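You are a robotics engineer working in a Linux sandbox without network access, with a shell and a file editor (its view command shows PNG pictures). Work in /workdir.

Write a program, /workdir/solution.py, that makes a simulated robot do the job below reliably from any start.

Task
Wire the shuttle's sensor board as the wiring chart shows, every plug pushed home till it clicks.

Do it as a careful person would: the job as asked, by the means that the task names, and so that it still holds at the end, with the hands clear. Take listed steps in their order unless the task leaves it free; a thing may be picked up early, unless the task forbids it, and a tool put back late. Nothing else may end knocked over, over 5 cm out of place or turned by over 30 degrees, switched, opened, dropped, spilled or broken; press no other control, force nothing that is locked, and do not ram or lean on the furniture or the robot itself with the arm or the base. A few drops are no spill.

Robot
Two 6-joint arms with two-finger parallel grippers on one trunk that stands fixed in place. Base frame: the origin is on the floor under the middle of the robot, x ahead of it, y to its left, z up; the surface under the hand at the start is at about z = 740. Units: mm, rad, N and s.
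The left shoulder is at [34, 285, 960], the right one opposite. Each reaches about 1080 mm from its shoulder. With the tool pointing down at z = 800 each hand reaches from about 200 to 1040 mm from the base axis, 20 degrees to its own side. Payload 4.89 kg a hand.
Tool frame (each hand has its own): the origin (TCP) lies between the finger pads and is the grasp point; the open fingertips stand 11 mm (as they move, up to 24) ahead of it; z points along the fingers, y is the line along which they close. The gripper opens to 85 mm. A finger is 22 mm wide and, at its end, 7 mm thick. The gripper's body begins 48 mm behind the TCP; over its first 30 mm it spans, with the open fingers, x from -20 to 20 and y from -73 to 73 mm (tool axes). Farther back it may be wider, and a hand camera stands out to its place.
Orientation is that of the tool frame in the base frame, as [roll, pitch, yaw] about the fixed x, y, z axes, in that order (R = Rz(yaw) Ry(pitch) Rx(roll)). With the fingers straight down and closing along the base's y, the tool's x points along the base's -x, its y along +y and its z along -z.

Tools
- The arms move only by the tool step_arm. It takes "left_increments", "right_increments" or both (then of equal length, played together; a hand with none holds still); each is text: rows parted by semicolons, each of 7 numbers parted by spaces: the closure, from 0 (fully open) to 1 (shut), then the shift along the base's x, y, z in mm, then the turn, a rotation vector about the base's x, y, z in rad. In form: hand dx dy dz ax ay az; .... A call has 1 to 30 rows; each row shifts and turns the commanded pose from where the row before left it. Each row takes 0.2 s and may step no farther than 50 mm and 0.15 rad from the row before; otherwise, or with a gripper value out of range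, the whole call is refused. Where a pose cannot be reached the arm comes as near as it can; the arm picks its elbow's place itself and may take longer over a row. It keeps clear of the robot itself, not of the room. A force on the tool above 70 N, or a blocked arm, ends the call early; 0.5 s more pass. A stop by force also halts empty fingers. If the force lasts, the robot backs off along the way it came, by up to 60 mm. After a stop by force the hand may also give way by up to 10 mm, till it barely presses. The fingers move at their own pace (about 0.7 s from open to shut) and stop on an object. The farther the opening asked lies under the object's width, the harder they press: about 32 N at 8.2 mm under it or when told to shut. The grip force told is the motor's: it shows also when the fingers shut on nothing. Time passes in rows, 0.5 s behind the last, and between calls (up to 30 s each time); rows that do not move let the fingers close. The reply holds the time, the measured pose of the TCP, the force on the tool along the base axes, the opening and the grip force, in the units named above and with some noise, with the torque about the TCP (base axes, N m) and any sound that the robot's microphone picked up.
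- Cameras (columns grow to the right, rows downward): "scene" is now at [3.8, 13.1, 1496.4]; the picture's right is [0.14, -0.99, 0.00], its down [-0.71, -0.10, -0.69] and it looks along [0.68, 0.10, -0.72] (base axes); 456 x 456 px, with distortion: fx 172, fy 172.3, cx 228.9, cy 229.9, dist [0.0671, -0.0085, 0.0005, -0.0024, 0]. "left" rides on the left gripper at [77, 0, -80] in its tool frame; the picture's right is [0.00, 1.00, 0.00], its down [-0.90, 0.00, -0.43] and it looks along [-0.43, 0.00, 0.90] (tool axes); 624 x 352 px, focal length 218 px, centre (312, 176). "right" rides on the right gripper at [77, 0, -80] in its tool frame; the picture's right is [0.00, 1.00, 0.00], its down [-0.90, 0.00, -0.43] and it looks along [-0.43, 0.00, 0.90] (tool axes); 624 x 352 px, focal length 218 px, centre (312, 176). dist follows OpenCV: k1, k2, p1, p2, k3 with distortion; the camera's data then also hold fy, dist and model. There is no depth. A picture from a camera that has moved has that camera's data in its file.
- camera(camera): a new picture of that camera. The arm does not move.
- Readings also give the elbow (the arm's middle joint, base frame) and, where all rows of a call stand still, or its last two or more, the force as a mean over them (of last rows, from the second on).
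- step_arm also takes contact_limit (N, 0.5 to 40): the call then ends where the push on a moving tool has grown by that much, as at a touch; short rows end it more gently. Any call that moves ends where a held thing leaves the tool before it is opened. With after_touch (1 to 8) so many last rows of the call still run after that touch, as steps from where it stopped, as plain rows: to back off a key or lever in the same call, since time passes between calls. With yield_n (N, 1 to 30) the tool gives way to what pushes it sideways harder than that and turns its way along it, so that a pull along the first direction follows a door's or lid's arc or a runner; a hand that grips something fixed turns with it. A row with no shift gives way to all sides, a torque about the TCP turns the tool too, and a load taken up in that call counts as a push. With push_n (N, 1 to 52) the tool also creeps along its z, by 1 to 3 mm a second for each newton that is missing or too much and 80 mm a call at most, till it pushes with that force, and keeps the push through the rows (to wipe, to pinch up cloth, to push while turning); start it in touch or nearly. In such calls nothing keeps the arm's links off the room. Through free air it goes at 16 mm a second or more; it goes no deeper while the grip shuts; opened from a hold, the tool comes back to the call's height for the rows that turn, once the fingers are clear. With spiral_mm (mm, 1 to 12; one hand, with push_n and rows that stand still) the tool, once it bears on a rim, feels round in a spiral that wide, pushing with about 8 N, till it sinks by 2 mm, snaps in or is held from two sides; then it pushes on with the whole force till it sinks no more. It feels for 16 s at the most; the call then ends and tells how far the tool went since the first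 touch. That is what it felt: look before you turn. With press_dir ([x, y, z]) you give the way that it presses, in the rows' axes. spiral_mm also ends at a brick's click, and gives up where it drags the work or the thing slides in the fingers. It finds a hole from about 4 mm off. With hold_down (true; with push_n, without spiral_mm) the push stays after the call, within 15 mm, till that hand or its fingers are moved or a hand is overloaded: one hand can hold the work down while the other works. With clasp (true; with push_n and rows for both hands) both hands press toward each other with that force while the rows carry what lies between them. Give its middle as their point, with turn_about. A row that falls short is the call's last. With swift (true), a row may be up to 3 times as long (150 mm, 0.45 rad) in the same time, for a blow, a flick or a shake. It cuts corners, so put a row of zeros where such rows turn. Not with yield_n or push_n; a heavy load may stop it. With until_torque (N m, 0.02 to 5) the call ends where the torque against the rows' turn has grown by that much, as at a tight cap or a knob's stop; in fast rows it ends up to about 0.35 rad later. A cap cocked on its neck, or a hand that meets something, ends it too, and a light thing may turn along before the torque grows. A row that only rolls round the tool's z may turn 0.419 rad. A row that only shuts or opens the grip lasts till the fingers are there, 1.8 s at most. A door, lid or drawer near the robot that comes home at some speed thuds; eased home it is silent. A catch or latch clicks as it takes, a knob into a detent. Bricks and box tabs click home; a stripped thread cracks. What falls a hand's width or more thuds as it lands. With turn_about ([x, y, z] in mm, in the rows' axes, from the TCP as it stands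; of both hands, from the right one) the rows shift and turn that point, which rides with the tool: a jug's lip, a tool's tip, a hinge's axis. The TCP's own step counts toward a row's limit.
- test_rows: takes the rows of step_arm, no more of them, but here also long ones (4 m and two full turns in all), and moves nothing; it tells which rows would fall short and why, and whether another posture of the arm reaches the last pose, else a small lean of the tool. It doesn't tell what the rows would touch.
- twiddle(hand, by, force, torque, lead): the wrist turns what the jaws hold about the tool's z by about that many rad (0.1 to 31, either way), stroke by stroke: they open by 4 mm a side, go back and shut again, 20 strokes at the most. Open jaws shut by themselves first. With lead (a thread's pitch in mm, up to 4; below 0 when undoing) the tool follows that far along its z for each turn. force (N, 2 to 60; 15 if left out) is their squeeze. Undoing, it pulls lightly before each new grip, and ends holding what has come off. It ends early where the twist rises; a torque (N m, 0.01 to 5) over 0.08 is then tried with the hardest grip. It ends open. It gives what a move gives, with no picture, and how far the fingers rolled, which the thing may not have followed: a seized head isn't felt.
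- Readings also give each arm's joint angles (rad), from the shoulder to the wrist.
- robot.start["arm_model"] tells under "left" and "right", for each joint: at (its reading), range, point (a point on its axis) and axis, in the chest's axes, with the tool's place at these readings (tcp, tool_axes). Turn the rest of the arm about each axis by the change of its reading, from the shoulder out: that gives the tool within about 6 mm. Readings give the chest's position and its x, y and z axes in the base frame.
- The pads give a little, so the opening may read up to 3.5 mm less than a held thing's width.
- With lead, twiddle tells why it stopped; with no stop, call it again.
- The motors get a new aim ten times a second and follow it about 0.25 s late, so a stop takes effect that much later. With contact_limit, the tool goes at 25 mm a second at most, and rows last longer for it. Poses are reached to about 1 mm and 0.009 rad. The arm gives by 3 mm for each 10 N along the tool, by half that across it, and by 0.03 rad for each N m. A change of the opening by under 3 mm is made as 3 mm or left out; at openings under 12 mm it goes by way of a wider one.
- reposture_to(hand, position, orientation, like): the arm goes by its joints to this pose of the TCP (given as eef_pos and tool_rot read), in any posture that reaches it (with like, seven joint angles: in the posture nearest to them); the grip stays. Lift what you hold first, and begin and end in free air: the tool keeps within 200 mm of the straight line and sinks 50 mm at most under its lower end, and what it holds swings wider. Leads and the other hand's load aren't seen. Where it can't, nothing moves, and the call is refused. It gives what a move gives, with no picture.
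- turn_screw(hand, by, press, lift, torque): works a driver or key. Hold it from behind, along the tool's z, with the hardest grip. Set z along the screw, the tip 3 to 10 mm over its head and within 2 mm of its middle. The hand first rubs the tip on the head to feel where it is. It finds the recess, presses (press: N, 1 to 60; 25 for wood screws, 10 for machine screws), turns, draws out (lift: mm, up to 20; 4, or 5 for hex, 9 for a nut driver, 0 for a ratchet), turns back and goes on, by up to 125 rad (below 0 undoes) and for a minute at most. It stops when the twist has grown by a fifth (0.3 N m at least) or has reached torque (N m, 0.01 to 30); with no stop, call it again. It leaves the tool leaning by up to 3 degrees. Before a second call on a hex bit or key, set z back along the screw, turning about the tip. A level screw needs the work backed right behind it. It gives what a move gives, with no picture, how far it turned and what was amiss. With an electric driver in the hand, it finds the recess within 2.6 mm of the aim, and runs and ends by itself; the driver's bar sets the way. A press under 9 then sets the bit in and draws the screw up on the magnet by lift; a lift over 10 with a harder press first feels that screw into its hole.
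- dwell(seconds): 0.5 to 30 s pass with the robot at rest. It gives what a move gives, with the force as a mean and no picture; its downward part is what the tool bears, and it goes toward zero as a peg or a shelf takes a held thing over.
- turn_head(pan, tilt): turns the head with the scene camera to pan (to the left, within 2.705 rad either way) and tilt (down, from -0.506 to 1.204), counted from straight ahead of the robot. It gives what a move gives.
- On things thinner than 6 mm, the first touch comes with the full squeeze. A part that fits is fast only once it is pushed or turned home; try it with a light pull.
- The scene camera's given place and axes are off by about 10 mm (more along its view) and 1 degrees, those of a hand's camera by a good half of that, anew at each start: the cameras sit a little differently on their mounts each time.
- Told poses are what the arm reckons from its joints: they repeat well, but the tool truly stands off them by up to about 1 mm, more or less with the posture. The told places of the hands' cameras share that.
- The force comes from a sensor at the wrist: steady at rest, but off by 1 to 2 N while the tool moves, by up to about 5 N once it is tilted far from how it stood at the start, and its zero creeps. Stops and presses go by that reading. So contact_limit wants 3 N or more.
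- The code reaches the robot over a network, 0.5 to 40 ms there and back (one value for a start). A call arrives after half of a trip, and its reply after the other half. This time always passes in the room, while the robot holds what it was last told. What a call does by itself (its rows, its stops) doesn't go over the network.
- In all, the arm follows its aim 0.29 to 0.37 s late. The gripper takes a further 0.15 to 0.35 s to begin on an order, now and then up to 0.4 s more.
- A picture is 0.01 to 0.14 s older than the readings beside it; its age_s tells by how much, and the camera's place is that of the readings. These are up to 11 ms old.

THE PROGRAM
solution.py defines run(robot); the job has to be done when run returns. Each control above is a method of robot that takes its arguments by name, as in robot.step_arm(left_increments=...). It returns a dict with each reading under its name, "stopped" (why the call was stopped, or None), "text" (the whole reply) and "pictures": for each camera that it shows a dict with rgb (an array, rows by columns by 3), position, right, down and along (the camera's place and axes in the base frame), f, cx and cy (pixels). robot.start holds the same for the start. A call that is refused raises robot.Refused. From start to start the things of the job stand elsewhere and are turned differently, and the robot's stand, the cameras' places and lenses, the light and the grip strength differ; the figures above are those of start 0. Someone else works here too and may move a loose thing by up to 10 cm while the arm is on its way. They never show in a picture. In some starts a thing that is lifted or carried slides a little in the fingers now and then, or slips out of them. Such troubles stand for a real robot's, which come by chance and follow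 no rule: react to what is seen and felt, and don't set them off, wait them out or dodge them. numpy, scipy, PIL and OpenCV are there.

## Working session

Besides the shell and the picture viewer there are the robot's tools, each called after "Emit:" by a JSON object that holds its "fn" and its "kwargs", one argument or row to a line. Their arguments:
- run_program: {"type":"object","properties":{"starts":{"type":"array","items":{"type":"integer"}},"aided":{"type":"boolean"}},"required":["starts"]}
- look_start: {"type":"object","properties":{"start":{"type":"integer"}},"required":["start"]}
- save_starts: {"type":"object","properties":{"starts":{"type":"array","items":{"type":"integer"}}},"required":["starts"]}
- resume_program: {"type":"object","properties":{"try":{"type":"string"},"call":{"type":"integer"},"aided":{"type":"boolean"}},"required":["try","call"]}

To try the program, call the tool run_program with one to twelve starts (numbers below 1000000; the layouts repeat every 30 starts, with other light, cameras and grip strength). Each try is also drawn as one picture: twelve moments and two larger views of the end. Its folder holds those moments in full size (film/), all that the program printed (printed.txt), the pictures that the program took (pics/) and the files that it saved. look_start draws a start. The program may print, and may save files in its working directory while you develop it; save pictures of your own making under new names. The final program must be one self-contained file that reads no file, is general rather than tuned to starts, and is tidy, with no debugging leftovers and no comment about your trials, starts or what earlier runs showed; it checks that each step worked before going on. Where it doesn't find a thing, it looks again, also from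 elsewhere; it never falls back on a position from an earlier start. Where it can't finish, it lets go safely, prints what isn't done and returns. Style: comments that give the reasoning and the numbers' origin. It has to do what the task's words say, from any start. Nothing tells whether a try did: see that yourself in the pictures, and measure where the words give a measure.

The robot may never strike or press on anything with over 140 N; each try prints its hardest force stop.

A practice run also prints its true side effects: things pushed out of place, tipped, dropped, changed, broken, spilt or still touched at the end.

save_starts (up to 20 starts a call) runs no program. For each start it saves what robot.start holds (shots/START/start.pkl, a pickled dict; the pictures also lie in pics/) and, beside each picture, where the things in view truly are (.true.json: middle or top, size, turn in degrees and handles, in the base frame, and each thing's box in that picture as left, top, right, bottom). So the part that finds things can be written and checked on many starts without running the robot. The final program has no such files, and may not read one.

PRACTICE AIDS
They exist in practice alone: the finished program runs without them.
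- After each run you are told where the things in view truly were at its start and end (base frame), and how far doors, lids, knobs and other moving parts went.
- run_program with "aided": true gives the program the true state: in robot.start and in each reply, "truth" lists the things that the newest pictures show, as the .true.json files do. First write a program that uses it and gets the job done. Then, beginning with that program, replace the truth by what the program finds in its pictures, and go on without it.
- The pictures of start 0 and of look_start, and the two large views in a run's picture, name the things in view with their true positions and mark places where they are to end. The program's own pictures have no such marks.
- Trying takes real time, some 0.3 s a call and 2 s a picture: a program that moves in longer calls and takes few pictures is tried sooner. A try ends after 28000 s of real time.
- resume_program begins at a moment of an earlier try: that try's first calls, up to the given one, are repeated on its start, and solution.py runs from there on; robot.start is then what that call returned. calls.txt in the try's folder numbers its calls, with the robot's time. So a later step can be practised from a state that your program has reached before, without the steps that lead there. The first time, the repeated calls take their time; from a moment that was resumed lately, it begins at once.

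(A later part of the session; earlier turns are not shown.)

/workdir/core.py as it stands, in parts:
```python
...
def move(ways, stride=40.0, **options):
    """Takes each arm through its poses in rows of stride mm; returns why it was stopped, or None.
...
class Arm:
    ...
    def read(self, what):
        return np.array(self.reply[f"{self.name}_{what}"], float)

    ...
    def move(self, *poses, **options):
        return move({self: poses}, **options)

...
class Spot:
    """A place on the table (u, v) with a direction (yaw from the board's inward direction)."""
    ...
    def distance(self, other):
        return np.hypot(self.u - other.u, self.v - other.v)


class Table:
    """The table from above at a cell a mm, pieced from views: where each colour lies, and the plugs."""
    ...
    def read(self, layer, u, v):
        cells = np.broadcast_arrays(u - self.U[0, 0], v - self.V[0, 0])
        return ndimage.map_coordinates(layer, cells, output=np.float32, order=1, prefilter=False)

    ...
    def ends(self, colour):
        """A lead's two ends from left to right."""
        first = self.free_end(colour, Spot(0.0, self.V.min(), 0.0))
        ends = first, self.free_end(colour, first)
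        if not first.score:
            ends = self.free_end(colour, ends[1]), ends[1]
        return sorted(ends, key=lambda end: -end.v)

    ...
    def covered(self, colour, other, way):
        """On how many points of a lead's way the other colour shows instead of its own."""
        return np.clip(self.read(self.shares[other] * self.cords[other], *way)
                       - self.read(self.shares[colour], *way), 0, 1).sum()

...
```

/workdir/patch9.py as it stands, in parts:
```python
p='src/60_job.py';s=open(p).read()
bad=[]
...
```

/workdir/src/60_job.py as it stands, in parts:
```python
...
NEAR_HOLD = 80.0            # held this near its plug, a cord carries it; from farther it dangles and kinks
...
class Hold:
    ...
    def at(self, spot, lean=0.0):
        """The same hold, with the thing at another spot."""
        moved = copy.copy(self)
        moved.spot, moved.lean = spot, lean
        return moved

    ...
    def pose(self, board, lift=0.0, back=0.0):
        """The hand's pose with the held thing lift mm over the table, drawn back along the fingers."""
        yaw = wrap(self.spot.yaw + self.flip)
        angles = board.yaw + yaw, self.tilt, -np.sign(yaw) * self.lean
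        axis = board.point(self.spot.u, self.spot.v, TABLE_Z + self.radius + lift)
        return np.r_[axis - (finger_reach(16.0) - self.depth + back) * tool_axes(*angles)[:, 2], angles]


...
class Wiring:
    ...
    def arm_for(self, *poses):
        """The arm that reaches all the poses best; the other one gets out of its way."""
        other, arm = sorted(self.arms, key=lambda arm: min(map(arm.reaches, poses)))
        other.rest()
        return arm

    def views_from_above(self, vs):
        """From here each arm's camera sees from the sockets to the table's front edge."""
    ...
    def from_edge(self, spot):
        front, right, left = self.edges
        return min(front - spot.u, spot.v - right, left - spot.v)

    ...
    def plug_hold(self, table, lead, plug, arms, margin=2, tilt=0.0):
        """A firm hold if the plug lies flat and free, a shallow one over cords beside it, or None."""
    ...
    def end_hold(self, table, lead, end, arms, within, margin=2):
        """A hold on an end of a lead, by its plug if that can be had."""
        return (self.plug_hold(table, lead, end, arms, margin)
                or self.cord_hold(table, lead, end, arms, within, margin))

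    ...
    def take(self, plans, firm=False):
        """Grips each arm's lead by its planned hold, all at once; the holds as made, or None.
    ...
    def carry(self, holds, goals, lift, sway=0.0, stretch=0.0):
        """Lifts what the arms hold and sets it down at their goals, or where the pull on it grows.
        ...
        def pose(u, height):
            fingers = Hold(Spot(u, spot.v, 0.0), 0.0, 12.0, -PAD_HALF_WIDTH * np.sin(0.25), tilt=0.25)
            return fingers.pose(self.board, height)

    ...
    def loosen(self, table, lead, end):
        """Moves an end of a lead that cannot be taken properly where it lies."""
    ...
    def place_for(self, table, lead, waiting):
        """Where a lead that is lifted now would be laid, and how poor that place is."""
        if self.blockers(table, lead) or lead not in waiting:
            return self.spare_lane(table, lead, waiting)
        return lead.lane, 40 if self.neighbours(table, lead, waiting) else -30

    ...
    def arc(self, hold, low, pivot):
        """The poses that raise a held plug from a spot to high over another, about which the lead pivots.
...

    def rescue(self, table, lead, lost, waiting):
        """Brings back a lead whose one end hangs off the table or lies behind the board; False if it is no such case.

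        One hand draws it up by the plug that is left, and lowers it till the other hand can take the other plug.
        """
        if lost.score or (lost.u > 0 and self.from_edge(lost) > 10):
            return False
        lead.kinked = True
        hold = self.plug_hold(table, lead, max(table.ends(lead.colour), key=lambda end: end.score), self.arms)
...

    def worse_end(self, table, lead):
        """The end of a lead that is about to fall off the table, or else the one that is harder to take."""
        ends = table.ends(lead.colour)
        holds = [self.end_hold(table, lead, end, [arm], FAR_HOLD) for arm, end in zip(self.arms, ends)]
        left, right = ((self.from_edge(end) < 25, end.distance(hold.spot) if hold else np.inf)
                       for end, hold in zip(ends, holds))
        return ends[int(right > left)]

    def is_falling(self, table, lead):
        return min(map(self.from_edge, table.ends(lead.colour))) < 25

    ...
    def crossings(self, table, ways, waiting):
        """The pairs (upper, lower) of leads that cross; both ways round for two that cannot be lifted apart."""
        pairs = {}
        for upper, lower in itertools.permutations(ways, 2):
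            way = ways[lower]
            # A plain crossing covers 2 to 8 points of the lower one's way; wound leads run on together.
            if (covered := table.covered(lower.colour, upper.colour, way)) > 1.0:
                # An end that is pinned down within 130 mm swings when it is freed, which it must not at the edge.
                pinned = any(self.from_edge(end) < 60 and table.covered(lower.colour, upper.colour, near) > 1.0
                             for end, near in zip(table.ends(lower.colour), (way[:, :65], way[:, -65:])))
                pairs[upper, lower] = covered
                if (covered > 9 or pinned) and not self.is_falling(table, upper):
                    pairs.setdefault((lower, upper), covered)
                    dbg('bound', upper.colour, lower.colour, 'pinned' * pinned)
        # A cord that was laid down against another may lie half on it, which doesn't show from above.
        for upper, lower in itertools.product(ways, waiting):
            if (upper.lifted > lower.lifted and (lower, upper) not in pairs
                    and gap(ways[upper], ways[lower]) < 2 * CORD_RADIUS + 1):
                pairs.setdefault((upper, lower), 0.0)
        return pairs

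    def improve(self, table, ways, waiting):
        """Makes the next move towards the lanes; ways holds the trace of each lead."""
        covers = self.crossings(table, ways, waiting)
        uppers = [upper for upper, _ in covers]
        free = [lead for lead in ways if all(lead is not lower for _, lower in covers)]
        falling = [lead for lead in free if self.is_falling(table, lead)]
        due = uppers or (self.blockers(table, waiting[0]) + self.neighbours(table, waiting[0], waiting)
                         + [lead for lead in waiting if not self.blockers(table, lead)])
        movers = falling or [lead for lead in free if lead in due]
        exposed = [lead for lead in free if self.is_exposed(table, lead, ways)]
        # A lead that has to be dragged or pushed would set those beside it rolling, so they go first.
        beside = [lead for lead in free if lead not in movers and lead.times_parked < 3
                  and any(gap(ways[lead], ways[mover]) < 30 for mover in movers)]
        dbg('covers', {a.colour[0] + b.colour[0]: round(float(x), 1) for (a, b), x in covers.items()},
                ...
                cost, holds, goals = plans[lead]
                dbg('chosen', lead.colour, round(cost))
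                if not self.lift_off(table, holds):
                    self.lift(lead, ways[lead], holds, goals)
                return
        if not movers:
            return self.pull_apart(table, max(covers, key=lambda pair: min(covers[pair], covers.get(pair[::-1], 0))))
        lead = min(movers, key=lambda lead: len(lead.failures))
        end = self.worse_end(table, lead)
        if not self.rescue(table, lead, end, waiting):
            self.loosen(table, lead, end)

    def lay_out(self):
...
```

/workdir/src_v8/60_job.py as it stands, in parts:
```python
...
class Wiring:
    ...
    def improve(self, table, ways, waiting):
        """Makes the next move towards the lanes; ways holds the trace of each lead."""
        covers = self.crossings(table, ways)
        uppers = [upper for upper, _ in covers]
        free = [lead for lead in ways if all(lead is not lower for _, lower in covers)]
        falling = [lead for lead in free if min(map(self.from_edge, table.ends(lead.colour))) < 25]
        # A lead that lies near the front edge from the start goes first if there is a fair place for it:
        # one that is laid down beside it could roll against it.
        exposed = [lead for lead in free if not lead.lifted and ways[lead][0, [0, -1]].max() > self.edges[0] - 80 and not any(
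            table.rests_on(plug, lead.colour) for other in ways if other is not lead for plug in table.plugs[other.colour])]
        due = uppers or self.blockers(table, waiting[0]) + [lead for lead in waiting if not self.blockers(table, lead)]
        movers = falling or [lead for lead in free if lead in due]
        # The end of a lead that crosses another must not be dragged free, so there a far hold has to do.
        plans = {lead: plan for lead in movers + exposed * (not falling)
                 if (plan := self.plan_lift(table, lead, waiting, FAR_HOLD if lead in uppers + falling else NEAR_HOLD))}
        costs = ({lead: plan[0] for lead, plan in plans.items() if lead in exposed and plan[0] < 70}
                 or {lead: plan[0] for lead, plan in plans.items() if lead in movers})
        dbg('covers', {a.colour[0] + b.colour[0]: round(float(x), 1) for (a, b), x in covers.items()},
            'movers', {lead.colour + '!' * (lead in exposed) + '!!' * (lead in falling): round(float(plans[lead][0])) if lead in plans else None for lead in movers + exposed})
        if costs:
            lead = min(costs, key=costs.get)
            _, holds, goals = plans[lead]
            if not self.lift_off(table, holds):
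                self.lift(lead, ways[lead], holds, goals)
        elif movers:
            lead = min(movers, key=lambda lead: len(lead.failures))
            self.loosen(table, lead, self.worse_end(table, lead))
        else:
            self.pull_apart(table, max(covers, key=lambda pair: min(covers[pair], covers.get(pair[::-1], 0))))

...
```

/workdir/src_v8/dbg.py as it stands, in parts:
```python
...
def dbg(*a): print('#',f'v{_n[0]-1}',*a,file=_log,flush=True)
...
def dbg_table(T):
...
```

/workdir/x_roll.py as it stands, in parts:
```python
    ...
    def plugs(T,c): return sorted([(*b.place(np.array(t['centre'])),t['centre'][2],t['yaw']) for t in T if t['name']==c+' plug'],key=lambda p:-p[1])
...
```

```bash
cd /workdir && python - <<'EOF'
import re
p='src/60_job.py'
s=open(p).read()
old=s[s.index('    def rescue(self, table, lead, lost, waiting):'):s.index('    def worse_end(self, table, lead):')]
new='''    def is_lost(self, end):
        """Whether an end of a lead hangs off the table or lies behind the board."""
        return not end.score and (end.u <= 0 or self.from_edge(end) <= 10)

    def rescue(self, table, lead, waiting):
        """Brings back a lead that has lost one end; False if it has not, or gives no hold.

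        One hand draws it up by the end that is left, and lowers it till the other hand can take the lost plug.
        """
        lost, kept = sorted(table.ends(lead.colour), key=self.is_lost, reverse=True)
        if not self.is_lost(lost) or not kept.score:
            return False
        lead.kinked = True
        hold = self.end_hold(table, lead, kept, self.arms, NEAR_HOLD)
        goals, _ = self.place_for(table, lead, waiting)
        if not hold or hold.flip or not goals:
            return False
        goals = dict(zip(self.arms, goals))
        arm = self.arm_for(hold.pose(self.board), self.arc(hold, hold.spot, lost)[-1])
        other, = (other for other in self.arms if other is not arm)
        dbg('rescue', lead.colour, lost, hold, list(goals.values()))
        if not (holds := self.take({arm: (lead, hold)})):
            return True
        lead.lifted = 1 + max(other.lifted for other in self.leads)
        hold = holds[arm]
        if not hold.on_plug:
            goals[arm] = Spot(*goals[arm].at(-10 - hold.spot.distance(kept)), goals[arm].yaw)
        arm.move(*self.arc(hold, hold.spot, lost), *self.arc(hold, goals[arm], goals[other])[:2:-1],
                 stride=20, contact_limit=12)
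        view = Table(self.board, self.views_from_above({other: goals[other].v}), self.edges)
        dbg_table(view)
        for plug in view.plugs[lead.colour]:
            if (len(holds) == 1 and plug.distance(goals[other]) < 130
                    and (second := self.plug_hold(view, lead, plug, [other]))):
                holds.update(self.take({other: (lead, second)}) or {})
        self.carry({arm: hold.at(goals[arm]) for arm, hold in holds.items()}, goals, 60,
                   stretch=10.0 * (len(holds) == 2 and hold.on_plug))
        return True

'''
s=s.replace(old,new)
s=s.replace('''                pinned = any(self.from_edge(end) < 60 and table.covered(lower.colour, upper.colour, near) > 1.0
                             for end, near in zip(table.ends(lower.colour), (way[:, :65], way[:, -65:])))
                pairs[upper, lower] = covered
                if (covered > 9 or pinned) and not self.is_falling(table, upper):
''','''                ends = table.ends(lower.colour)
                pinned = any(self.from_edge(end) < 60 and table.covered(lower.colour, upper.colour, near) > 1.0
                             for end, near in zip(ends, (way[:, :65], way[:, -65:])))
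                pairs[upper, lower] = covered
                if (covered > 9 or pinned) and not (self.is_falling(table, upper) or any(map(self.is_lost, ends))):
''')
s=s.replace('''        """Makes the next move towards the lanes; ways holds the trace of each lead."""
''','''        """Makes the next move towards the lanes; ways holds the trace of each lead."""
        # Whatever lies on a hanging lead may be all that keeps it from falling, so that stays till it is held.
        if any(self.rescue(table, lead, waiting) for lead in ways):
            return
''')
s=s.replace('''        end = self.worse_end(table, lead)
        if not self.rescue(table, lead, end, waiting):
            self.loosen(table, lead, end)
''','''        self.loosen(table, lead, self.worse_end(table, lead))
''')
open(p,'w').write(s)
EOF
cat sim.sh; cat sim1.py; cat src/dbg.py; cat x_rescue.py; cat maps.py
```

```text
#!/bin/bash
(python3 sim1.py $(seq 0 14) "$@" > /tmp/s1.txt 2>&1 &  python3 sim1.py $(seq 15 29) "$@" > /tmp/s2.txt 2>&1; wait)
echo "$@" $(cat /tmp/s1.txt /tmp/s2.txt | grep -v MEAN | awk '{s+=$4;r+=$7;n++;if($4>m)m=$4} END{print "steps",s/n,"max",m,"risk",r/n, "n",n}')
# closed loop of the lay-out on painted tables
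import sys,time,os
os.environ['OPENBLAS_NUM_THREADS']='1'
from dev import *
import core
out=[]
core.dbg=lambda *a:out.append(a);core.dbg_table=lambda t:None
Spot.__repr__=lambda s:f'{s.u:.0f},{s.v:.0f}'
R=pickle.load(open('traces.pkl','rb'));first={}
for run in R[::-1]:
    if run: first.setdefault(int(run[0]['d'].split('start')[1])%30,run[0])
rng=np.random.default_rng(0)
class Rb: start=pickle.load(open('shots/0/start.pkl','rb'))
def paint(J,W,order):
    T=Table.__new__(Table);b=J.board
    T.plate=(T.U<PLATE_EDGE+4)&(T.V<b.sensors[0]+68)&(T.V>b.sensors[-1]-68);T.seen=np.ones(T.U.shape,bool)
    T.plugs={};lab=np.zeros(T.U.shape,np.uint8)
    for c in order:
        w=W[c];mk=lambda p,q:Spot(*p,np.arctan2(p[1]-q[1],q[0]-p[0]),1.0)
        T.plugs[c]=[mk(w[0],w[8]),mk(w[-1],w[-9])]
        cv2.polylines(lab,[np.c_[w[:,1]+800,w[:,0]+130].round().astype(np.int32)],False,COLOURS.index(c)+1,4)
        for p in T.plugs[c]: cv2.line(lab,*[(int(p.at(a)[1]+800),int(p.at(a)[0]+130)) for a in (-6,4)],COLOURS.index(c)+1,15)
    T.shares={c:cv2.GaussianBlur((lab==k+1).astype(np.float32),(0,0),1) for k,c in enumerate(COLOURS)};T.cords={c:x>.33 for c,x in T.shares.items()}
    return T
import plan1
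for kv in sys.argv[1:]:
    if '=' in kv: setattr(core,kv.split('=')[0],eval(kv.split('=')[1]))
tot=[]
for k in [int(x) for x in sys.argv[1:] if x.isdigit()]:
    rng=np.random.default_rng(k);risk=[0]
    a=first[k];J=Wiring(Rb);J.board=b=loadb(a['d']);J.edges=a['edges']
    J.leads=[Lead(c,p,b.sensors[i]) for p,(c,i) in zip(b.ports,[("yellow", 1), ("green", 2), ("blue", 0), ("red", 4), ("white", 3)])]
    W={c:np.array([np.interp(np.linspace(0,1,200),np.linspace(0,1,w.shape[1]),x) for x in w]).T for c,w in a['ways'].items()}
    t=np.linspace(0,1,200);order=list(W)
    wave={c:np.clip(w[:,0]-np.polyval(np.polyfit(t,w[:,0],2),t),-14,14)*np.minimum(1,np.minimum(t,1-t)*10) for c,w in W.items()}
    n=[0];cur={}
    def whole():
        n[0]+=1
        if n[0]==1: return Table(b,[loadv(a['d'],j) for j in range(a['views'][0],a['views'][1]+1)],J.edges)
        return paint(J,W,order)
    for _ in range(3):
        for (u,l),x in a['cov'].items():
            if x>1 and x>a['cov'][l,u] and order.index(u)<order.index(l): order.remove(u);order.append(u)
    def take(plans,firm=False):
        cur.clear();cur.update(plans)
        for l,h in plans.values(): l.kinked|=not h.on_plug
        return {x:h for x,(l,h) in plans.items()}
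    def lay(c,p,q):
        W[c]=np.array(p)+t[:,None]*(np.array(q)-p);W[c][:,0]+=wave[c]*rng.choice([-1,1])+np.interp(t,[0,1],rng.normal(0,4,2));order.remove(c);order.append(c)
    def carry(h,g,l,sway=0,stretch=0):
        ls=[cur[x][0] for x in h];G=list(g.values());out.append(('S',)) if stretch else 0
        if len(ls)==2 and ls[0] is ls[1]:
            cs=list(W);P=np.array([plan1.course(W[c].T,[(*W[c][0],1.57),(*W[c][-1],-1.57)]) for c in cs]+[plan1.line((G[0].u,G[0].v),(G[1].u,G[1].v))]);c=ls[0].colour
            x=plan1.movecost(plan1.model(P,J.edges[0]),cs.index(c),len(cs),[i for i in range(len(cs)) if cs[i]!=c]);risk[0]+=x
            out.append(('next',c,'lane' if abs(G[0].u-ls[0].lane[0].u)+abs(G[0].v-ls[0].lane[0].v)<1 else G,''))
            d=np.array([G[0].u-G[1].u,G[0].v-G[1].v]);m=np.array([G[0].u+G[1].u,G[0].v+G[1].v])/2;d*=257/np.linalg.norm(d);return lay(ls[0].colour,m+d,m-d)
        for x,ld in zip(h,ls):
            w=W[ld.colour];s=h[x].spot;left=np.hypot(*(w[0]-[s.u,s.v]))<np.hypot(*(w[-1]-[s.u,s.v]));e,o=(w[0],w[-1]) if left else (w[-1],w[0])
            e=e+[g[x].u-s.u,g[x].v-s.v];o=e+(o-e)*515/np.linalg.norm(o-e);lay(ld.colour,*((e,o) if left else (o,e)))
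    def sweep(s):
        out.append(('SWEEP',));c=min(W,key=lambda c:np.hypot(*(W[c]-[s.u,s.v]).T).min());p,q=W[c][0].copy(),W[c][-1].copy();(p if abs(p[1]-s.v)<abs(q[1]-s.v) else q)[0]=80;lay(c,p,q)
    J.take,J.carry,J.sweep,J.whole_table=take,carry,sweep,whole;J.arm_for=lambda *p:max(J.arms,key=lambda arm: min(map(arm.reaches, p)))
    out.clear();t0=time.time();J.lay_out();s=''
    for o in out:
        if o[0]=='next': s+=f' {o[1][0]}'+('' if o[2]=='lane' else f'({o[2][0].u:.0f},{o[2][1].u:.0f}|{o[2][0].v:.0f})')+o[3][:1].upper()
        elif o[0] not in('lanes','covers','chosen'): s+=' '+o[0][:6].upper()
    print(k,'y0',round(b.origin[1]),n[0]-1,'steps',f'{(time.time()-t0)/n[0]:.1f}s',round(risk[0]*100,1),s,flush=True);tot.append((risk[0]*100,n[0]-1))
print('MEAN',np.mean(tot,0),np.median(tot,0))

import json as _json, pickle as _pickle
np.set_printoptions(precision=3,suppress=True,linewidth=200)
_look=Arm.look
_n=[0]
def _dlook(self):
    self.wait()
    r=self.robot.camera(camera=self.name)
    v=View(r["pictures"][self.name], self.width, self.mount)
    v.truth=r.get('truth');v.n=_n[0]
    ok,png=cv2.imencode('.png',v.rgb)
    pic={k:x for k,x in r["pictures"][self.name].items() if k!='rgb'}
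    _pickle.dump(dict(pic=pic,png=png,width=self.width,mount=self.mount,arm=self.name,truth=v.truth,t=self.reply['time'],aim=self.aim),open(f'v{_n[0]:03d}.pkl','wb'));_n[0]+=1
    return v
Arm.look=_dlook
_play=play
_log=open('log.txt','w')
def play(rows,**k):
    s=_play(rows,**k)
    for self,rr in rows.items():
        r=self.reply
        print(r['time'],self.name,len(rr),{a:b for a,b in k.items() if a!='press_dir'} or '','aim',self.aim.round(2),'at',r[self.name+'_eef_pos'],'F',r[self.name+'_contact_force'],'w',self.width,(s or '')[:110],r.get('heard') or '',file=_log,flush=True)
    if r.get('heard') and r['heard']!='snap': dbg('HEARD',r['time'],r['heard'])
    return s
def dbg(*a): print('#',f'v{_n[0]-1}',*a,file=_log,flush=True)
Spot.__repr__=lambda s:f'({s.u:.0f},{s.v:.0f},{s.yaw:.2f})'
Hold.__repr__=lambda s:f'{"plug" if s.on_plug else "cord"}{s.spot}/d{s.depth:.1f}r{s.lean:.2f}'
_Tinit=Table.__init__
def _dT(self,board,views,*a,**k):
    _Tinit(self,board,views,*a,**k);self.views=views;self.b=board
    _pickle.dump((board.origin,board.yaw,board.sensors),open('board.pkl','wb'))
Table.__init__=_dT
_m=[0]
def dbg_table(T):
    g=T.b.point(T.U,T.V,748);best=np.full(T.U.shape,1e9);im=np.zeros(T.U.shape+(3,),np.uint8)
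    for w in T.views:
        d=np.linalg.norm(g-w.origin,axis=2);m=(w.sample(g,w.unhidden())>0)&(d<best);im[m]=w.sample(g)[m];best[m]=d[m]
    for k,ps in T.plugs.items():
        for p in ps:
            P=lambda a:(int(round(p.at(a)[1]-T.V[0,0])),int(round(p.at(a)[0]-T.U[0,0])))
            cv2.line(im,P(36),P(48),(255,0,255),2)
    im=np.ascontiguousarray(im[70:455,::-1,::-1][:,100:1580])
    cv2.putText(im,f'm{_m[0]} v{_n[0]-1}',(5,30),0,.9,(0,255,255),2)
    cv2.imwrite(f'm{_m[0]:02d}.jpg',im);dbg('map',_m[0],{k[0]:v for k,v in T.plugs.items()});_m[0]+=1
def dbg_held(arm,b,v): pass
_work=Wiring.work
def _dwork(self):
    try: _work(self)
    finally:
        if self.edges: self.whole_table()
        out={}
        for v in (300,0,-300):
            arm=self.arm_for(self.board.pose(120,v,930));arm.opening=FULL_OPENING;hop({arm:self.board.pose(120,v,930)})
            for t in arm.look().truth or []:
                if 'plug' in t['name']:
                    u,vv=self.board.place(np.array(t['centre']));out[t['name'][0],round(vv/10)*10]=(round(u),int(t['centre'][2]),t['tilt'])
        dbg('FINAL',len(out),{k:x for k,x in out.items() if not (x[0]<=18 and x[1]==792)})
Wiring.work=_dwork

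def run(robot):
    t=robot.start['time']
    job=job_at(robot,(890.5,-61. if t<300 else 90.,792.))
    table=job.whole_table()
    for _ in range(3):
        ways={lead:table.trace(lead.colour) for lead in job.leads if table.cords[lead.colour].any()}
        waiting=[lead for lead in reversed(ways) if not job.in_lane(table,lead)]
        if not waiting: break
        job.improve(table,ways,waiting)
        table=job.whole_table()
import sys,glob,cv2,numpy as np
d=sys.argv[1];d=d if '/' in d else sorted(glob.glob(f'runs/*_start{d}'))[-1]
fs=sorted(glob.glob(d+'/m*.jpg'),key=lambda f:int(f.split('/m')[-1][:-4]))
if len(sys.argv)>2: fs=[fs[int(i)] for a in sys.argv[2:] for i in (range(*map(int,a.split(':'))) if ':' in a else [a]) if int(i)<len(fs)]
ims=[cv2.resize(cv2.imread(f),None,fx=.64,fy=.64,interpolation=cv2.INTER_AREA) for f in fs]
while len(ims)%2: ims.append(ims[0]*0)
cv2.imwrite('view/a.png',np.vstack([np.hstack(ims[i:i+2]) for i in range(0,len(ims),2)]))
```

```bash
cd /workdir && cat src/30_board.py src/50_chart.py; ls runs | tail -20; nproc; uptime
```

```text
# ---------------------------------------------------------------- the board

# The board, measured in close pictures. Its sockets stand in one level row on upright faces.
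SOCKET_HEIGHT = 52.0                # over the table
SOCKET_RADII = (4.5, 7.2, 10.0)     # the hole and the two edges of the ring round it
PORT_PITCH = 40.0
PORTS = 5


class Board:
    """The board's frame: u runs out from the sockets' faces, v along them to the left from the middle port."""

    def __init__(self, x, y, z, yaw):
        self.origin, self.yaw = np.array([x, y, z]), yaw
        self.inward, self.left = heading(yaw), heading(yaw + np.pi / 2)
        self.ports = PORT_PITCH * (PORTS // 2 - np.arange(PORTS))   # v of ports 1 to 5
        self.sensors = []                                           # v of the sensors' sockets

    def point(self, u, v, z):
        u, v, z = (np.asarray(a, float)[..., None] for a in (u, v, z))
        return self.origin - u * self.inward + v * self.left + (z - self.origin[2]) * UP

    def socket(self, v):
        return self.origin + v * self.left

    def place(self, point):
        offset = point - self.origin
        return np.array([-offset @ self.inward, offset @ self.left])

    def pose(self, u, v, z, yaw=0.0, tilt=0.0):
        return np.r_[self.point(u, v, z), self.yaw + yaw, tilt, 0.0]

    def face(self, v, half_width, half_height, scale, rise=0.0):
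        """A grid of points on the faces' plane, as seen from the front, with scale points a mm."""
        across = np.arange(-half_width * scale, half_width * scale + 1) / scale
        down = np.arange(-half_height * scale, half_height * scale + 1) / scale
        return self.point(0.0, v - across[None, :], self.origin[2] + rise - down[:, None])


def ring_score(rgb, scale):
    """How well the edges round each pixel run along a socket's circles, from -1 to 1.

    The faces are white, grey or black and the ring mirrors the room, so only the edges'
    direction counts, not their sign, and their strength only by its root.
    """
    grey = cv2.GaussianBlur(rgb.astype(np.float32).mean(2), (0, 0), max(0.4 * scale, 0.7))
    slope = cv2.Sobel(grey, -1, 1, 0) + 1j * cv2.Sobel(grey, -1, 0, 1)
    strength = np.sqrt(np.abs(slope) * scale + 1e-6)
    edges = (slope / (np.abs(slope) + 1e-6)) ** 2 * strength
    y, x = np.mgrid[-12 * scale:12 * scale + 1, -12 * scale:12 * scale + 1] / scale
    radius = np.hypot(x, y) + 1e-6
    weight = sum(np.exp(-2 * (radius - r) ** 2) / r for r in SOCKET_RADII)
    weight /= weight.sum()
    kernel = weight * ((x + 1j * y) / radius) ** 2
    agreement = cv2.filter2D(edges.real, -1, kernel.real) + cv2.filter2D(edges.imag, -1, kernel.imag)
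    return agreement / (cv2.filter2D(strength, -1, weight) + 1.0)


def row_score(view, board, half_width, leeway):
    """The ring score along the row of sockets, one value a mm from left to right; NaN where unseen."""
    grid = board.face(0.0, half_width, 12 + leeway, 1)
    score = ring_score(view.sample(grid), 1)[12:-12].max(0)
    seen = ndimage.minimum_filter1d(view.sample(grid, view.unhidden(10)).min(0), 25)
    return np.where(seen > 0, score, np.nan)


def find_controller(view):
    """The board's rough frame from five rings at the ports' pitch, and its score."""
    xs, half = np.arange(700.0, 1050.0, 3.0), 500
    z = TABLE_Z + SOCKET_HEIGHT
    scores = np.nan_to_num([row_score(view, Board(x, 0, z, 0), half, 1) for x in xs])
    scores = ndimage.maximum_filter(scores, (1, 3))
    best, found = 0.0, None
    for yaw in np.arange(-0.32, 0.33, 0.04):
        along = PORT_PITCH * (np.arange(PORTS) - PORTS // 2)
        ports = [ndimage.shift(scores, (v * np.sin(yaw) / 3, v * np.cos(yaw)), order=1) for v in along]
        # The weakest port counts by half, or a row that is one port off would do nearly as well.
        total = (np.mean(ports, 0) + np.min(ports, 0)) / 2
        i, j = np.unravel_index(total.argmax(), total.shape)
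        if total[i, j] > best:
            best, found = total[i, j], Board(xs[i], half - j, z, yaw)
    return found, best


def sight_socket(view, board, v, leeway):
    """The pixel of the socket within leeway mm of its expected place, or None."""
    grid = board.face(v, 12 + leeway, 12 + leeway, 3)
    towards = board.socket(v) - view.origin
    distance = np.linalg.norm(towards)
    # The ring must be in view, and at least 9 pixels across in its narrowest direction.
    pixels = 2 * SOCKET_RADII[-1] * view.f / distance * (towards @ board.inward) / distance
    inner = slice(3 * leeway, -3 * leeway)
    if pixels < 9 or not view.sample(grid, view.unhidden(10))[inner, inner].all():
        return None
    score = ring_score(view.sample(grid), 3)[36:-36, 36:-36]
    i, j = np.unravel_index(score.argmax(), score.shape)
    if score[i, j] < 0.5 or min(i, j) == 0 or max(i, j) == len(score) - 1:
        return None
    down, across = (k + (a - c) / (2 * (a - 2 * b + c)) for k, (a, b, c) in
                    ((i, score[i - 1:i + 2, j]), (j, score[i, j - 1:j + 2])))
    return view.project(board.socket(v + leeway - across / 3) + (leeway - down / 3) * UP)


def adjust(board, views, arms, leeway):
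    """Fits the board, its sensors' places and both cameras' mounts to the sockets in views.

    Returns the new board, and the view and socket number of each sighting that agrees with it.
    """
    for arm, view in views:
        view.set_mount(arm.mount)
    rows = np.r_[board.ports, board.sensors]
    sightings = [(view, k, pixel) for _, view in views for k, v in enumerate(rows)
                 if (pixel := sight_socket(view, board, v, leeway)) is not None]

    def apply(x):
        fitted = Board(*x[:4])
        fitted.sensors = list(x[16:])
        for arm, mount in zip(arms, x[4:16].reshape(2, 6)):
            arm.mount = mount
        for arm, view in views:
            view.set_mount(arm.mount)
        return fitted

    def errors(x):
        fitted = apply(x)
        rows = np.r_[fitted.ports, fitted.sensors]
        # A sighting is good to half a pixel. Known beforehand are the mounts, to about 6 mm and
        # 0.01 rad, and the sockets' height, to 1.5 mm.
        known = np.r_[x[4:16] / np.tile([6, 6, 6, 0.01, 0.01, 0.01], 2), (x[2] - TABLE_Z - SOCKET_HEIGHT) / 1.5]
        return np.concatenate([view.project(fitted.socket(rows[k])) - pixel for view, k, pixel in sightings]
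                              + [0.5 * known])

    start = np.r_[board.origin, board.yaw, arms[0].mount, arms[1].mount, board.sensors]
    fit = optimize.least_squares(errors, start, loss="soft_l1", f_scale=0.7, x_scale="jac")
    misses = np.linalg.norm(fit.fun[:2 * len(sightings)].reshape(-1, 2), axis=1)
    return apply(fit.x), [(view, k) for (view, k, _), miss in zip(sightings, misses) if miss < 2.0]


def find_sensors(board, views):
    """The v of the five best rings in the row beside the controller, from left to right."""
    half = 520
    scores = np.array([row_score(view, board, half, 3) for _, view in views])
    seen = np.isfinite(scores).sum(0)
    # Half a view's worth of doubt keeps a chance match in one picture from winning.
    score = np.nansum(ndimage.maximum_filter1d(np.nan_to_num(scores), 5), 0) / (seen + 0.5)
    vs = half - np.arange(len(score))
    score[np.abs(vs) < board.ports[0] + PORT_PITCH] = 0
    found = []
    for _ in range(PORTS):
        found.append(float(vs[score.argmax()]))
        score[np.abs(vs - found[-1]) < PORT_PITCH] = 0
    return sorted(found, reverse=True)


class Unfinished(Exception):
    """The job cannot go on."""


def sensor_views(arms, board, u):
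    """An arm and its close view for each sensor, with the socket and label between the open fingers."""
    views = []
    for arm, other in (arms[::-1], arms):
        other.rest()
        for v in (v for v in reversed(board.sensors) if v * arm.side > 0):
            hop({arm: board.pose(u, v, 855, 0, 0.8)})
            views.insert(0, (arm, arm.look()))
    return views


def rough_board(arms):
    """The board's frame to some 15 mm, from one look at its controller."""
    for y, z in ((60, 940), (-60, 940), (200, 980), (-200, 980)):
        arm, other = arms if y > 0 else arms[::-1]
        other.rest()
        arm.move([690, y, z, 0, 0.7, 0])
        board, score = find_controller(arm.look())
        if score > 0.5:
            return board
    raise Unfinished("the controller's ports were not found")


def survey_board(arms):
    """Finds the sockets and calibrates the hand cameras on them; the board and its sensors' views."""
    board, frontal, turned = rough_board(arms), [], []
    for extra in (0.0, 30.0, -15.0):
        for arm, other in (arms, arms[::-1]):
            other.rest()
            # Views from the front show the sockets best; those turned to either side, as in
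            # picking plugs, tell the camera's mount from the board's place.
            for u, v, z, yaw, tilt in ((120, 20, 880, 0, 0.8), (100, 10, 875, 0.6, 0.7), (130, 140, 860, 1.2, 0.15),
                                       (80, 170, 900, 0, 0.1), (130, 90, 860, -1.2, 0.15), (100, 170, 875, -0.6, 0.7),
                                       (120, 220, 880, 0, 0.8), (120, 360, 880, 0, 0.6)):
                arm.move(board.pose(u + extra, arm.side * (v + extra), z, arm.side * yaw, tilt))
                (turned if yaw else frontal).append((arm, arm.look()))
        # The frontal views err alike, so they are matched first, and guide the search in the others.
        board.sensors = []
        for leeway in (14, 5):
            board, _ = adjust(board, frontal, arms, leeway)
        board.sensors = find_sensors(board, frontal)
        board, _ = adjust(board, frontal, arms, 7)
        frontal += sensor_views(arms, board, 55 + abs(extra))
        for leeway in (14, 7, 3):
            board, agreed = adjust(board, frontal + turned, arms, leeway)
        sockets = np.bincount([k for _, k in agreed], minlength=2 * PORTS)
        sideways = [sum((arm, view) in turned for view, _ in agreed) for arm in arms]
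        dbg('survey', board.origin.round(1), sockets, sideways, [sum(v is w for w, _ in agreed) for _, v in turned])
        if sockets.min() >= 2 and min(sideways) >= 6:
            return board, frontal[-PORTS:]
    raise Unfinished("the sockets could not be measured")



# ---------------------------------------------------------------- the chart

# The chart, measured from several sides: a row for each port, from the top down. A row shows
# a lead as a bar of its colour, and right of the bar the name on its sensor's label.
BAR_LENGTH, ROW_PITCH, NAME_LENGTH = 189.0, 36.5, 172.0


def ink(rgb, stroke):
    """How dark the print is against its paper, from 0 to 1, for strokes up to so many pixels wide."""
    grey = rgb.astype(np.float32).mean(2)
    return 1 - (grey + 1) / (ndimage.grey_closing(grey, stroke + 1) + 1)


def find_bars(view):
    """The pixels of the left and right end of each coloured bar. The hand's camera is upside down."""
    rgb = cv2.GaussianBlur(view.rgb.astype(np.float32), (0, 0), 0.6)
    # Nothing behind the board is brighter than the paper, and the table is three quarters as bright.
    rgb /= np.median(rgb[rgb.min(2) >= np.percentile(rgb.min(2), 95)], axis=0)
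    bars = {}
    for colour, share in colour_shares(rgb / 0.75).items():
        pieces, _ = ndimage.label(share > 0.35)
        sizes = np.bincount(pieces.ravel())
        for piece in (pieces == k for k in 1 + np.argsort(-sizes[1:])[:6] if sizes[k] > 100):
            pixels = np.argwhere(piece)[:, ::-1]
            spreads, axes = np.linalg.eigh(np.cov(pixels.T))
            rim = ndimage.binary_dilation(piece, iterations=3) & ~piece
            # A bar is some 22 times as long as it is thick, and has paper round it.
            if 12 ** 2 < spreads[1] / (spreads[0] + 0.01) < 40 ** 2 and np.median(rgb[rim].min(1)) > 0.55:
                axis, middle = -np.sign(axes[0, 1]) * axes[:, 1], pixels.mean(0)
                bars[colour] = middle + np.outer(np.percentile((pixels - middle) @ axis, [0.5, 99.5]), axis)
                break
    return bars


def chart_rows(view):
    """Yields each order of the colours that the bars allow, with the rows' names at 2 pixels a mm.

    The white bar doesn't show on the paper: it is in whichever row the other four leave out.
    """
    bars = find_bars(view)
    if len(bars) < len(HUES):
        return
    ordered = sorted(bars, key=lambda colour: -bars[colour][0, 1])
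    seen = np.concatenate([bars[colour] for colour in ordered])
    for white in range(PORTS):
        colours = ordered[:white] + ["white"] + ordered[white:]
        drawn = np.array([[x, ROW_PITCH * colours.index(colour)] for colour in ordered for x in (-BAR_LENGTH, 0)])
        to_picture, _ = cv2.findHomography(drawn, seen)
        if to_picture is not None and np.abs(cv2.perspectiveTransform(drawn[None], to_picture) - seen).max() < 2.5:
            down, across = np.mgrid[-17:9:0.5, 4:NAME_LENGTH:0.5].astype(np.float32)
            yield colours, [cv2.remap(view.rgb, cv2.perspectiveTransform(np.dstack([across, down + ROW_PITCH * row]), to_picture),
                                      None, cv2.INTER_CUBIC) for row in range(PORTS)]


def inked_stretch(profile, gap):
    """The start and end of the longest stretch of a profile that has ink but for gaps this wide."""
    inked = np.flatnonzero(profile >= 0.45 * np.percentile(profile, 85))
    stretch = max(np.split(inked, 1 + np.flatnonzero(np.diff(inked) > gap + 1)), key=len)
    return stretch[0], stretch[-1] + 1


def word_match(word, height, label):
    """The best correlation of a word's ink, its letters so many pixels high, with a label's ink."""
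    best = 0.0
    # The labels' letters are 6 to 10 mm high, and each line is centred over the socket to 3 mm.
    for size in np.arange(12, 20) / height:
        for stretch in np.arange(0.85, 1.16, 0.05):
            small = cv2.resize(word, None, fx=size * stretch, fy=size, interpolation=cv2.INTER_AREA)
            if (side := (label.shape[1] - small.shape[1]) // 2 - 6) > 0:
                best = max(best, cv2.matchTemplate(label[:, side:-side], small, cv2.TM_CCOEFF_NORMED).max())
    return best


def likeness(name, labels):
    """How like each label a name in the chart is, from 0 to 1; a label may break it into two lines."""
    dark = ink(name, 14)
    top, bottom = inked_stretch(dark.mean(1), 0)
    height, margin = bottom - top, (bottom - top) // 5
    columns = ndimage.gaussian_filter1d(dark[top:bottom].mean(0), height / 6)
    first, last = inked_stretch(dark[top:bottom].max(0), 0.65 * height)
    if height < 10 or last - first < 4 * height:
        return np.zeros(len(labels))
    # The gap between two words is the faintest place in the line.
    gap = first + 2 * height - margin + columns[first + 2 * height - margin:last - height].argmin()
    band = np.pad(dark, margin)[top:bottom + 2 * margin]
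    whole, *halves = (band[:, a:b] for a, b in ((first, last + 2 * margin), (first, gap + 2 * margin),
                                                (gap + margin, last + 2 * margin)))
    return np.array([max(word_match(whole, height, label), np.mean([word_match(half, height, label) for half in halves]))
                     for label in labels])


def match_chart(view, labels):
    """Each port's colour and the number of its sensor, or None if the view leaves a doubt."""
    # The right label scores 0.7 to 0.9; one that shares a word, or other print, some 0.2 less.
    reading, weakest = None, 0.68
    for colours, names in chart_rows(view):
        scores = np.array([likeness(name, labels) for name in names])
        second, best = np.sort(scores)[:, -2:].T
        dbg('chart', colours, scores.argmax(1), best, best - second)
        if len(set(scores.argmax(1))) == PORTS and best.min() > weakest and (best - second).min() > 0.1:
            reading, weakest = list(zip(colours, scores.argmax(1))), best.min()
    return reading


def read_chart(arms, board, views):
    """Reads the chart by comparing the print of its names with that of the labels in the sensors' views."""
    # From this high the controller hides none of the rows, and the fingers stay above them.
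    for u, v, z, tilt in ((-10, 40, 1000, 0.95), (20, 120, 1020, 0.9), (-30, -40, 1020, 0.8), (0, 200, 1000, 1.0)):
        views = views or sensor_views(arms, board, 55 + u / 2)
        labels = [ink(view.sample(board.face(sensor, 38, 22, 2, rise=34)), 8)
                  for sensor, (_, view) in zip(board.sensors, views)]
        for arm, other in (arms, arms[::-1]):
            other.rest()
            hop({arm: board.pose(u, v, z, 0, tilt)})
            if rows := match_chart(arm.look(), labels):
                return [(colour, port, board.sensors[k]) for port, (colour, k) in zip(board.ports, rows)]
        views = None
    raise Unfinished("the wiring chart could not be read")
031_start47
032_start53
033_start46
034_start51
035_start55
036_start113
036_start65
036_start66
036_start76
036_start77
036_start79
036_start81
036_start84
036_start85
036_start86
036_start87
036_start88
037_start113
038_start56
039_start51
2
 12:08:47 up 17:55,  0 users,  load average: 0.02, 0.03, 0.00
```

```bash
cd /workdir && ./build.sh src/dbg.py && cat dev.py && grep '^#' runs/038_start56/log.txt | cut -c1-260 | head -30
```

```text
from core import *
import pickle,glob,json
np.set_printoptions(precision=3,suppress=True,linewidth=200)
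def rundir(s,run=None):
    return sorted(glob.glob(f'runs/{run or "*"}_start{s}'))[-1]
def loadv(d,n):
    q=pickle.load(open(f'{d}/v{n:03d}.pkl','rb'));p=dict(q['pic']);p['rgb']=cv2.imdecode(q['png'],1)
    v=View(p,q['width'],q['mount']);v.truth=q['truth'];v.arm=q['arm'];v.t=q['t'];v.n=n;return v
def save(rgb,name='a'): cv2.imwrite(f'view/{name}.png',np.ascontiguousarray(rgb[...,::-1]))
def tile(ims,cols):
    ims=list(ims)
    while len(ims)%cols: ims.append(ims[0]*0)
    return np.vstack([np.hstack(ims[i:i+cols]) for i in range(0,len(ims),cols)])
def loadb(d):
    o,y,s=pickle.load(open(d+'/board.pkl','rb'));b=Board(*o,y);b.sensors=s;return b
def loadall(d):
    return [loadv(d,i) for i in range(len(glob.glob(d+'/v*.pkl')))]
STARTS=(0,1,5,11,19,22,12,24)
def truth_plugs(truth,b):
    leads={t['name'].split()[0]:np.array(t['corners']) for t in truth if 'lead' in t['name']}
    o=[]
    for t in truth:
        if 'plug' not in t['name']: continue
        c=np.array(t['centre']);k=t['name'].split()[0]
        if k not in leads: continue
        e=leads[k];dd=c-e[np.linalg.norm(e-c,axis=1).argmin()];dd/=np.linalg.norm(dd)
        o.append((k,Spot(*b.place(c-5*dd),np.arctan2(dd[1],dd[0])-b.yaw),c[2]))
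    return o
PAL=dict(red=(255,40,40),yellow=(255,220,0),green=(0,200,0),blue=(60,90,255),white=(255,255,255))
def draw(T):
    im=np.zeros(T.U.shape+(3,),np.float32)+40*T.seen[...,None]+30*T.bare[...,None]
    for k,s in T.shares.items(): im+=s[...,None]*np.array(PAL[k])*.75
    im=np.clip(im,0,255).astype(np.uint8)
    for k,ps in T.plugs.items():
        for p in ps:
            P=lambda a:(int(round(p.at(a)[1]-T.V[0,0])),int(round(p.at(a)[0]-T.U[0,0])))
            cv2.line(im,P(0),P(35),(255,0,255),1);cv2.circle(im,P(0),2,(0,0,0),-1)
    return np.ascontiguousarray(im[:,::-1])
# v-1 lanes {'yellow': [(145,575,1.51), (175,60,-1.63)], 'blue': [(70,535,1.51), (100,20,-1.63)], 'green': [(205,-50,1.63), (175,-565,-1.51)], 'white': [(152,-60,1.63), (122,-575,-1.51)], 'red': [(100,-130,1.63), (70,-645,-1.51)]}
# v7 map 0 {'r': [(175,511,1.56), (187,9,-1.28)], 'y': [(203,162,-0.41)], 'g': [(153,471,1.82), (116,-34,-1.68)], 'b': [(249,44,1.68), (131,-452,-1.39)], 'w': [(134,160,1.53), (138,-355,-1.50)]}
# v7 bound red yellow pinned
# v7 covers {'ry': 1.2, 'yr': 1.2}
# v7 loosen red (175,511,1.56)
# v8 take red cord(176,448,1.51)/d1.6r0.00 -> cord(176,448,1.52)/d1.6r0.00
# v8 carried [(207,473,1.51)]  None [3.3]
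# v16 map 1 {'r': [(203,536,1.53), (189,27,-1.36)], 'y': [(198,190,-0.06)], 'g': [(153,472,1.82), (116,-34,-1.68)], 'b': [(249,43,1.68), (131,-452,-1.39)], 'w': [(133,160,1.52), (139,-354,-1.51)]}
# v16 bound red yellow pinned
# v16 covers {'ry': 1.1, 'yr': 1.1}
# v16 pull apart ['red', 'yellow']
# v17 take red plug(203,536,1.53)/d7.0r0.00 -> plug(202,541,1.49)/d7.0r0.00
# v18 take yellow cord(254,192,0.02)/d1.6r0.00 -> cord(254,191,0.02)/d1.6r0.00
# v18 carried [(202,520,1.57), (207,-617,-1.57)]  None [15.5, 2.6]
# v18 HEARD 526.2 thud, thud
# v26 map 2 {'r': [(204,512,1.55), (195,2,-1.60)], 'y': [], 'g': [(153,472,1.82), (116,-34,-1.68)], 'b': [(248,44,1.72), (127,-455,-1.36)], 'w': [(133,161,1.53), (133,-355,-1.52)]}
# v26 covers {} movers:r
# v26 chosen red -30
# v27 take red plug(204,512,1.55)/d7.0r0.00 -> plug(204,518,1.53)/d7.0r0.00
# v28 take red plug(195,2,-1.60)/d7.0r0.00 -> plug(196,-3,-1.60)/d7.0r0.00
# v28 carried [(100,-130,1.63), (70,-645,-1.51)]  None [15.5, 15.5]
# v28 stretched
# v36 map 3 {'r': [(94,-130,1.62), (74,-644,-1.46)], 'y': [], 'g': [(153,471,1.82), (116,-34,-1.68)], 'b': [(248,44,1.73), (127,-455,-1.36)], 'w': [(134,160,1.54), (133,-355,-1.55)]}
```

```bash
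cd /workdir && time ./sim.sh; cat /tmp/s1.txt /tmp/s2.txt | cut -c1-220
```

```text
steps 9.56667 max 12 risk 14.2267 n 30
0 y0 39 8 steps 0.7s 10.9  r(207,207|-158) b(219,219|582) w g(81,129|580) r g b y
1 y0 41 11 steps 0.7s 14.3  b(147,129|-155) LOOSEN SWEEP w(207,207|585) LOOSEN S y(261,261|-35) g(75,81|545) r g b w y
2 y0 90 9 steps 0.7s 10.1  b(207,207|562) g(213,213|-78) y(75,75|482) r w g y(135,141|582) b y
3 y0 89 7 steps 0.8s 10.2  b(231,231|562) g(105,105|502) w y(147,141|582) r g b
4 y0 40 9 steps 0.7s 8.0  r(195,201|582) b(201,201|-98) w g(87,123|581) r y b(219,219|562) g b
5 y0 89 10 steps 0.6s 25.6  BOUND b(195,195|-158) BOUND PULL A w r(165,171|582) y(219,219|562) r y b(201,225|581) g b
6 y0 40 12 steps 0.7s 26.0  r(189,189|584) w(81,141|460) b(147,129|-156) LOOSEN SWEEP y(201,201|-36) g(237,237|564) r y b(195,189|-156) w b g
7 y0 41 9 steps 0.7s 13.8  r(177,195|563) b(195,183|-157) w g(81,129|581) r y b(201,225|582) g b
8 y0 40 10 steps 0.6s 16.9  b(231,231|583) LIFT O r(170,105|-211) g(219,219|-57) w(105,135|482) y S r g w b
9 y0 39 9 steps 0.7s 9.1  w b(153,153|580) g(117,117|520) y(75,75|560) r g y(207,207|580) b y
10 y0 41 11 steps 0.7s 12.9  LIFT O BOUND b(213,213|583) BOUND LOOSEN w(207,195|-157) g(105,123|583) y(75,75|483) r y w g b
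11 y0 40 9 steps 0.6s 14.7  y(189,81|552) LIFT O b(201,201|-157) r(225,219|463) w y b r g
12 y0 -61 8 steps 0.7s 8.9  g(99,123|581) w b(159,165|562) r g y(213,213|582) b y
13 y0 40 8 steps 0.6s 11.8  r(135,129|-158) b(195,213|582) y(117,105|482) r w y g b
14 y0 40 11 steps 0.8s 9.8  b(93,105|483) r w b(93,129|582) r(171,189|583) r LOOSEN b S y LOOSEN SWEEP g
MEAN [13.533  9.4  ] [11.798  9.   ]
15 y0 39 9 steps 0.6s 15.3  b(231,231|581) g(153,153|-159) y(105,75|500) w(159,135|580) r g w y b
16 y0 -60 8 steps 0.7s 15.0  b(237,237|582) y(81,75|582) g(129,123|582) w r g y b
17 y0 91 10 steps 0.7s 8.8  BOUND PULL A r(207,207|562) b(213,213|-78) g(99,117|562) w r y b(201,225|581) g b
18 y0 40 8 steps 0.7s 5.5  LIFT O BOUND b BOUND PULL A g w y(111,141|581) r y
19 y0 139 12 steps 0.8s 10.7  LIFT O r(207,207|581) LOOSEN SWEEP BOUND PULL A y(141,123|-159) y(141,117|-160) S r b(141,141|541) S g b y w
20 y0 39 10 steps 0.7s 18.1  r(195,201|581) b(201,201|-59) g(105,99|481) w y(147,147|581) r y b(201,225|580) g b
21 y0 89 10 steps 0.6s 19.2  w g(99,123|562) y(75,75|483) LIFT O r b(183,183|583) g y(123,141|563) b y
22 y0 141 12 steps 0.6s 14.1  b(183,165|550) LOOSEN SWEEP BOUND PULL A w(75,75|470) g(147,135|-90) y(123,117|550) r g w y(225,213|570) b y
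23 y0 -60 9 steps 0.6s 11.6  BOUND b(225,225|562) BOUND w(219,219|-78) BOUND PULL A y(141,117|-159) r y w g b
24 y0 40 10 steps 0.6s 12.2  BOUND r(201,207|583) BOUND b(201,195|-157) BOUND PULL A w y(147,111|482) r y b(207,225|583) g b
25 y0 40 10 steps 0.6s 17.7  r(189,189|564) b(195,171|-157) w g(81,123|562) y(231,231|-76) r y b(213,225|584) g b
26 y0 90 11 steps 0.6s 30.0  BOUND r(195,195|562) y(76,81|-221) g(81,75|502) S y(129,105|581) r b(195,195|582) g w y(117,141|561) b y
27 y0 -11 10 steps 0.6s 14.7  BOUND b(201,165|560) BOUND PULL A w y(75,81|481) r LOOSEN S g y(231,231|-159) b y
28 y0 -10 9 steps 0.6s 23.1  r(93,117|582) g(225,165|-161) y(87,75|-77) y(201,183|563) r b g w y
29 y0 90 8 steps 0.6s 7.8  w b(147,147|562) g(99,105|482) r g y(201,201|582) b y
MEAN [14.905  9.733] [14.685 10.   ]
real	1m46.267s
user	3m23.983s
sys	0m4.349s
```

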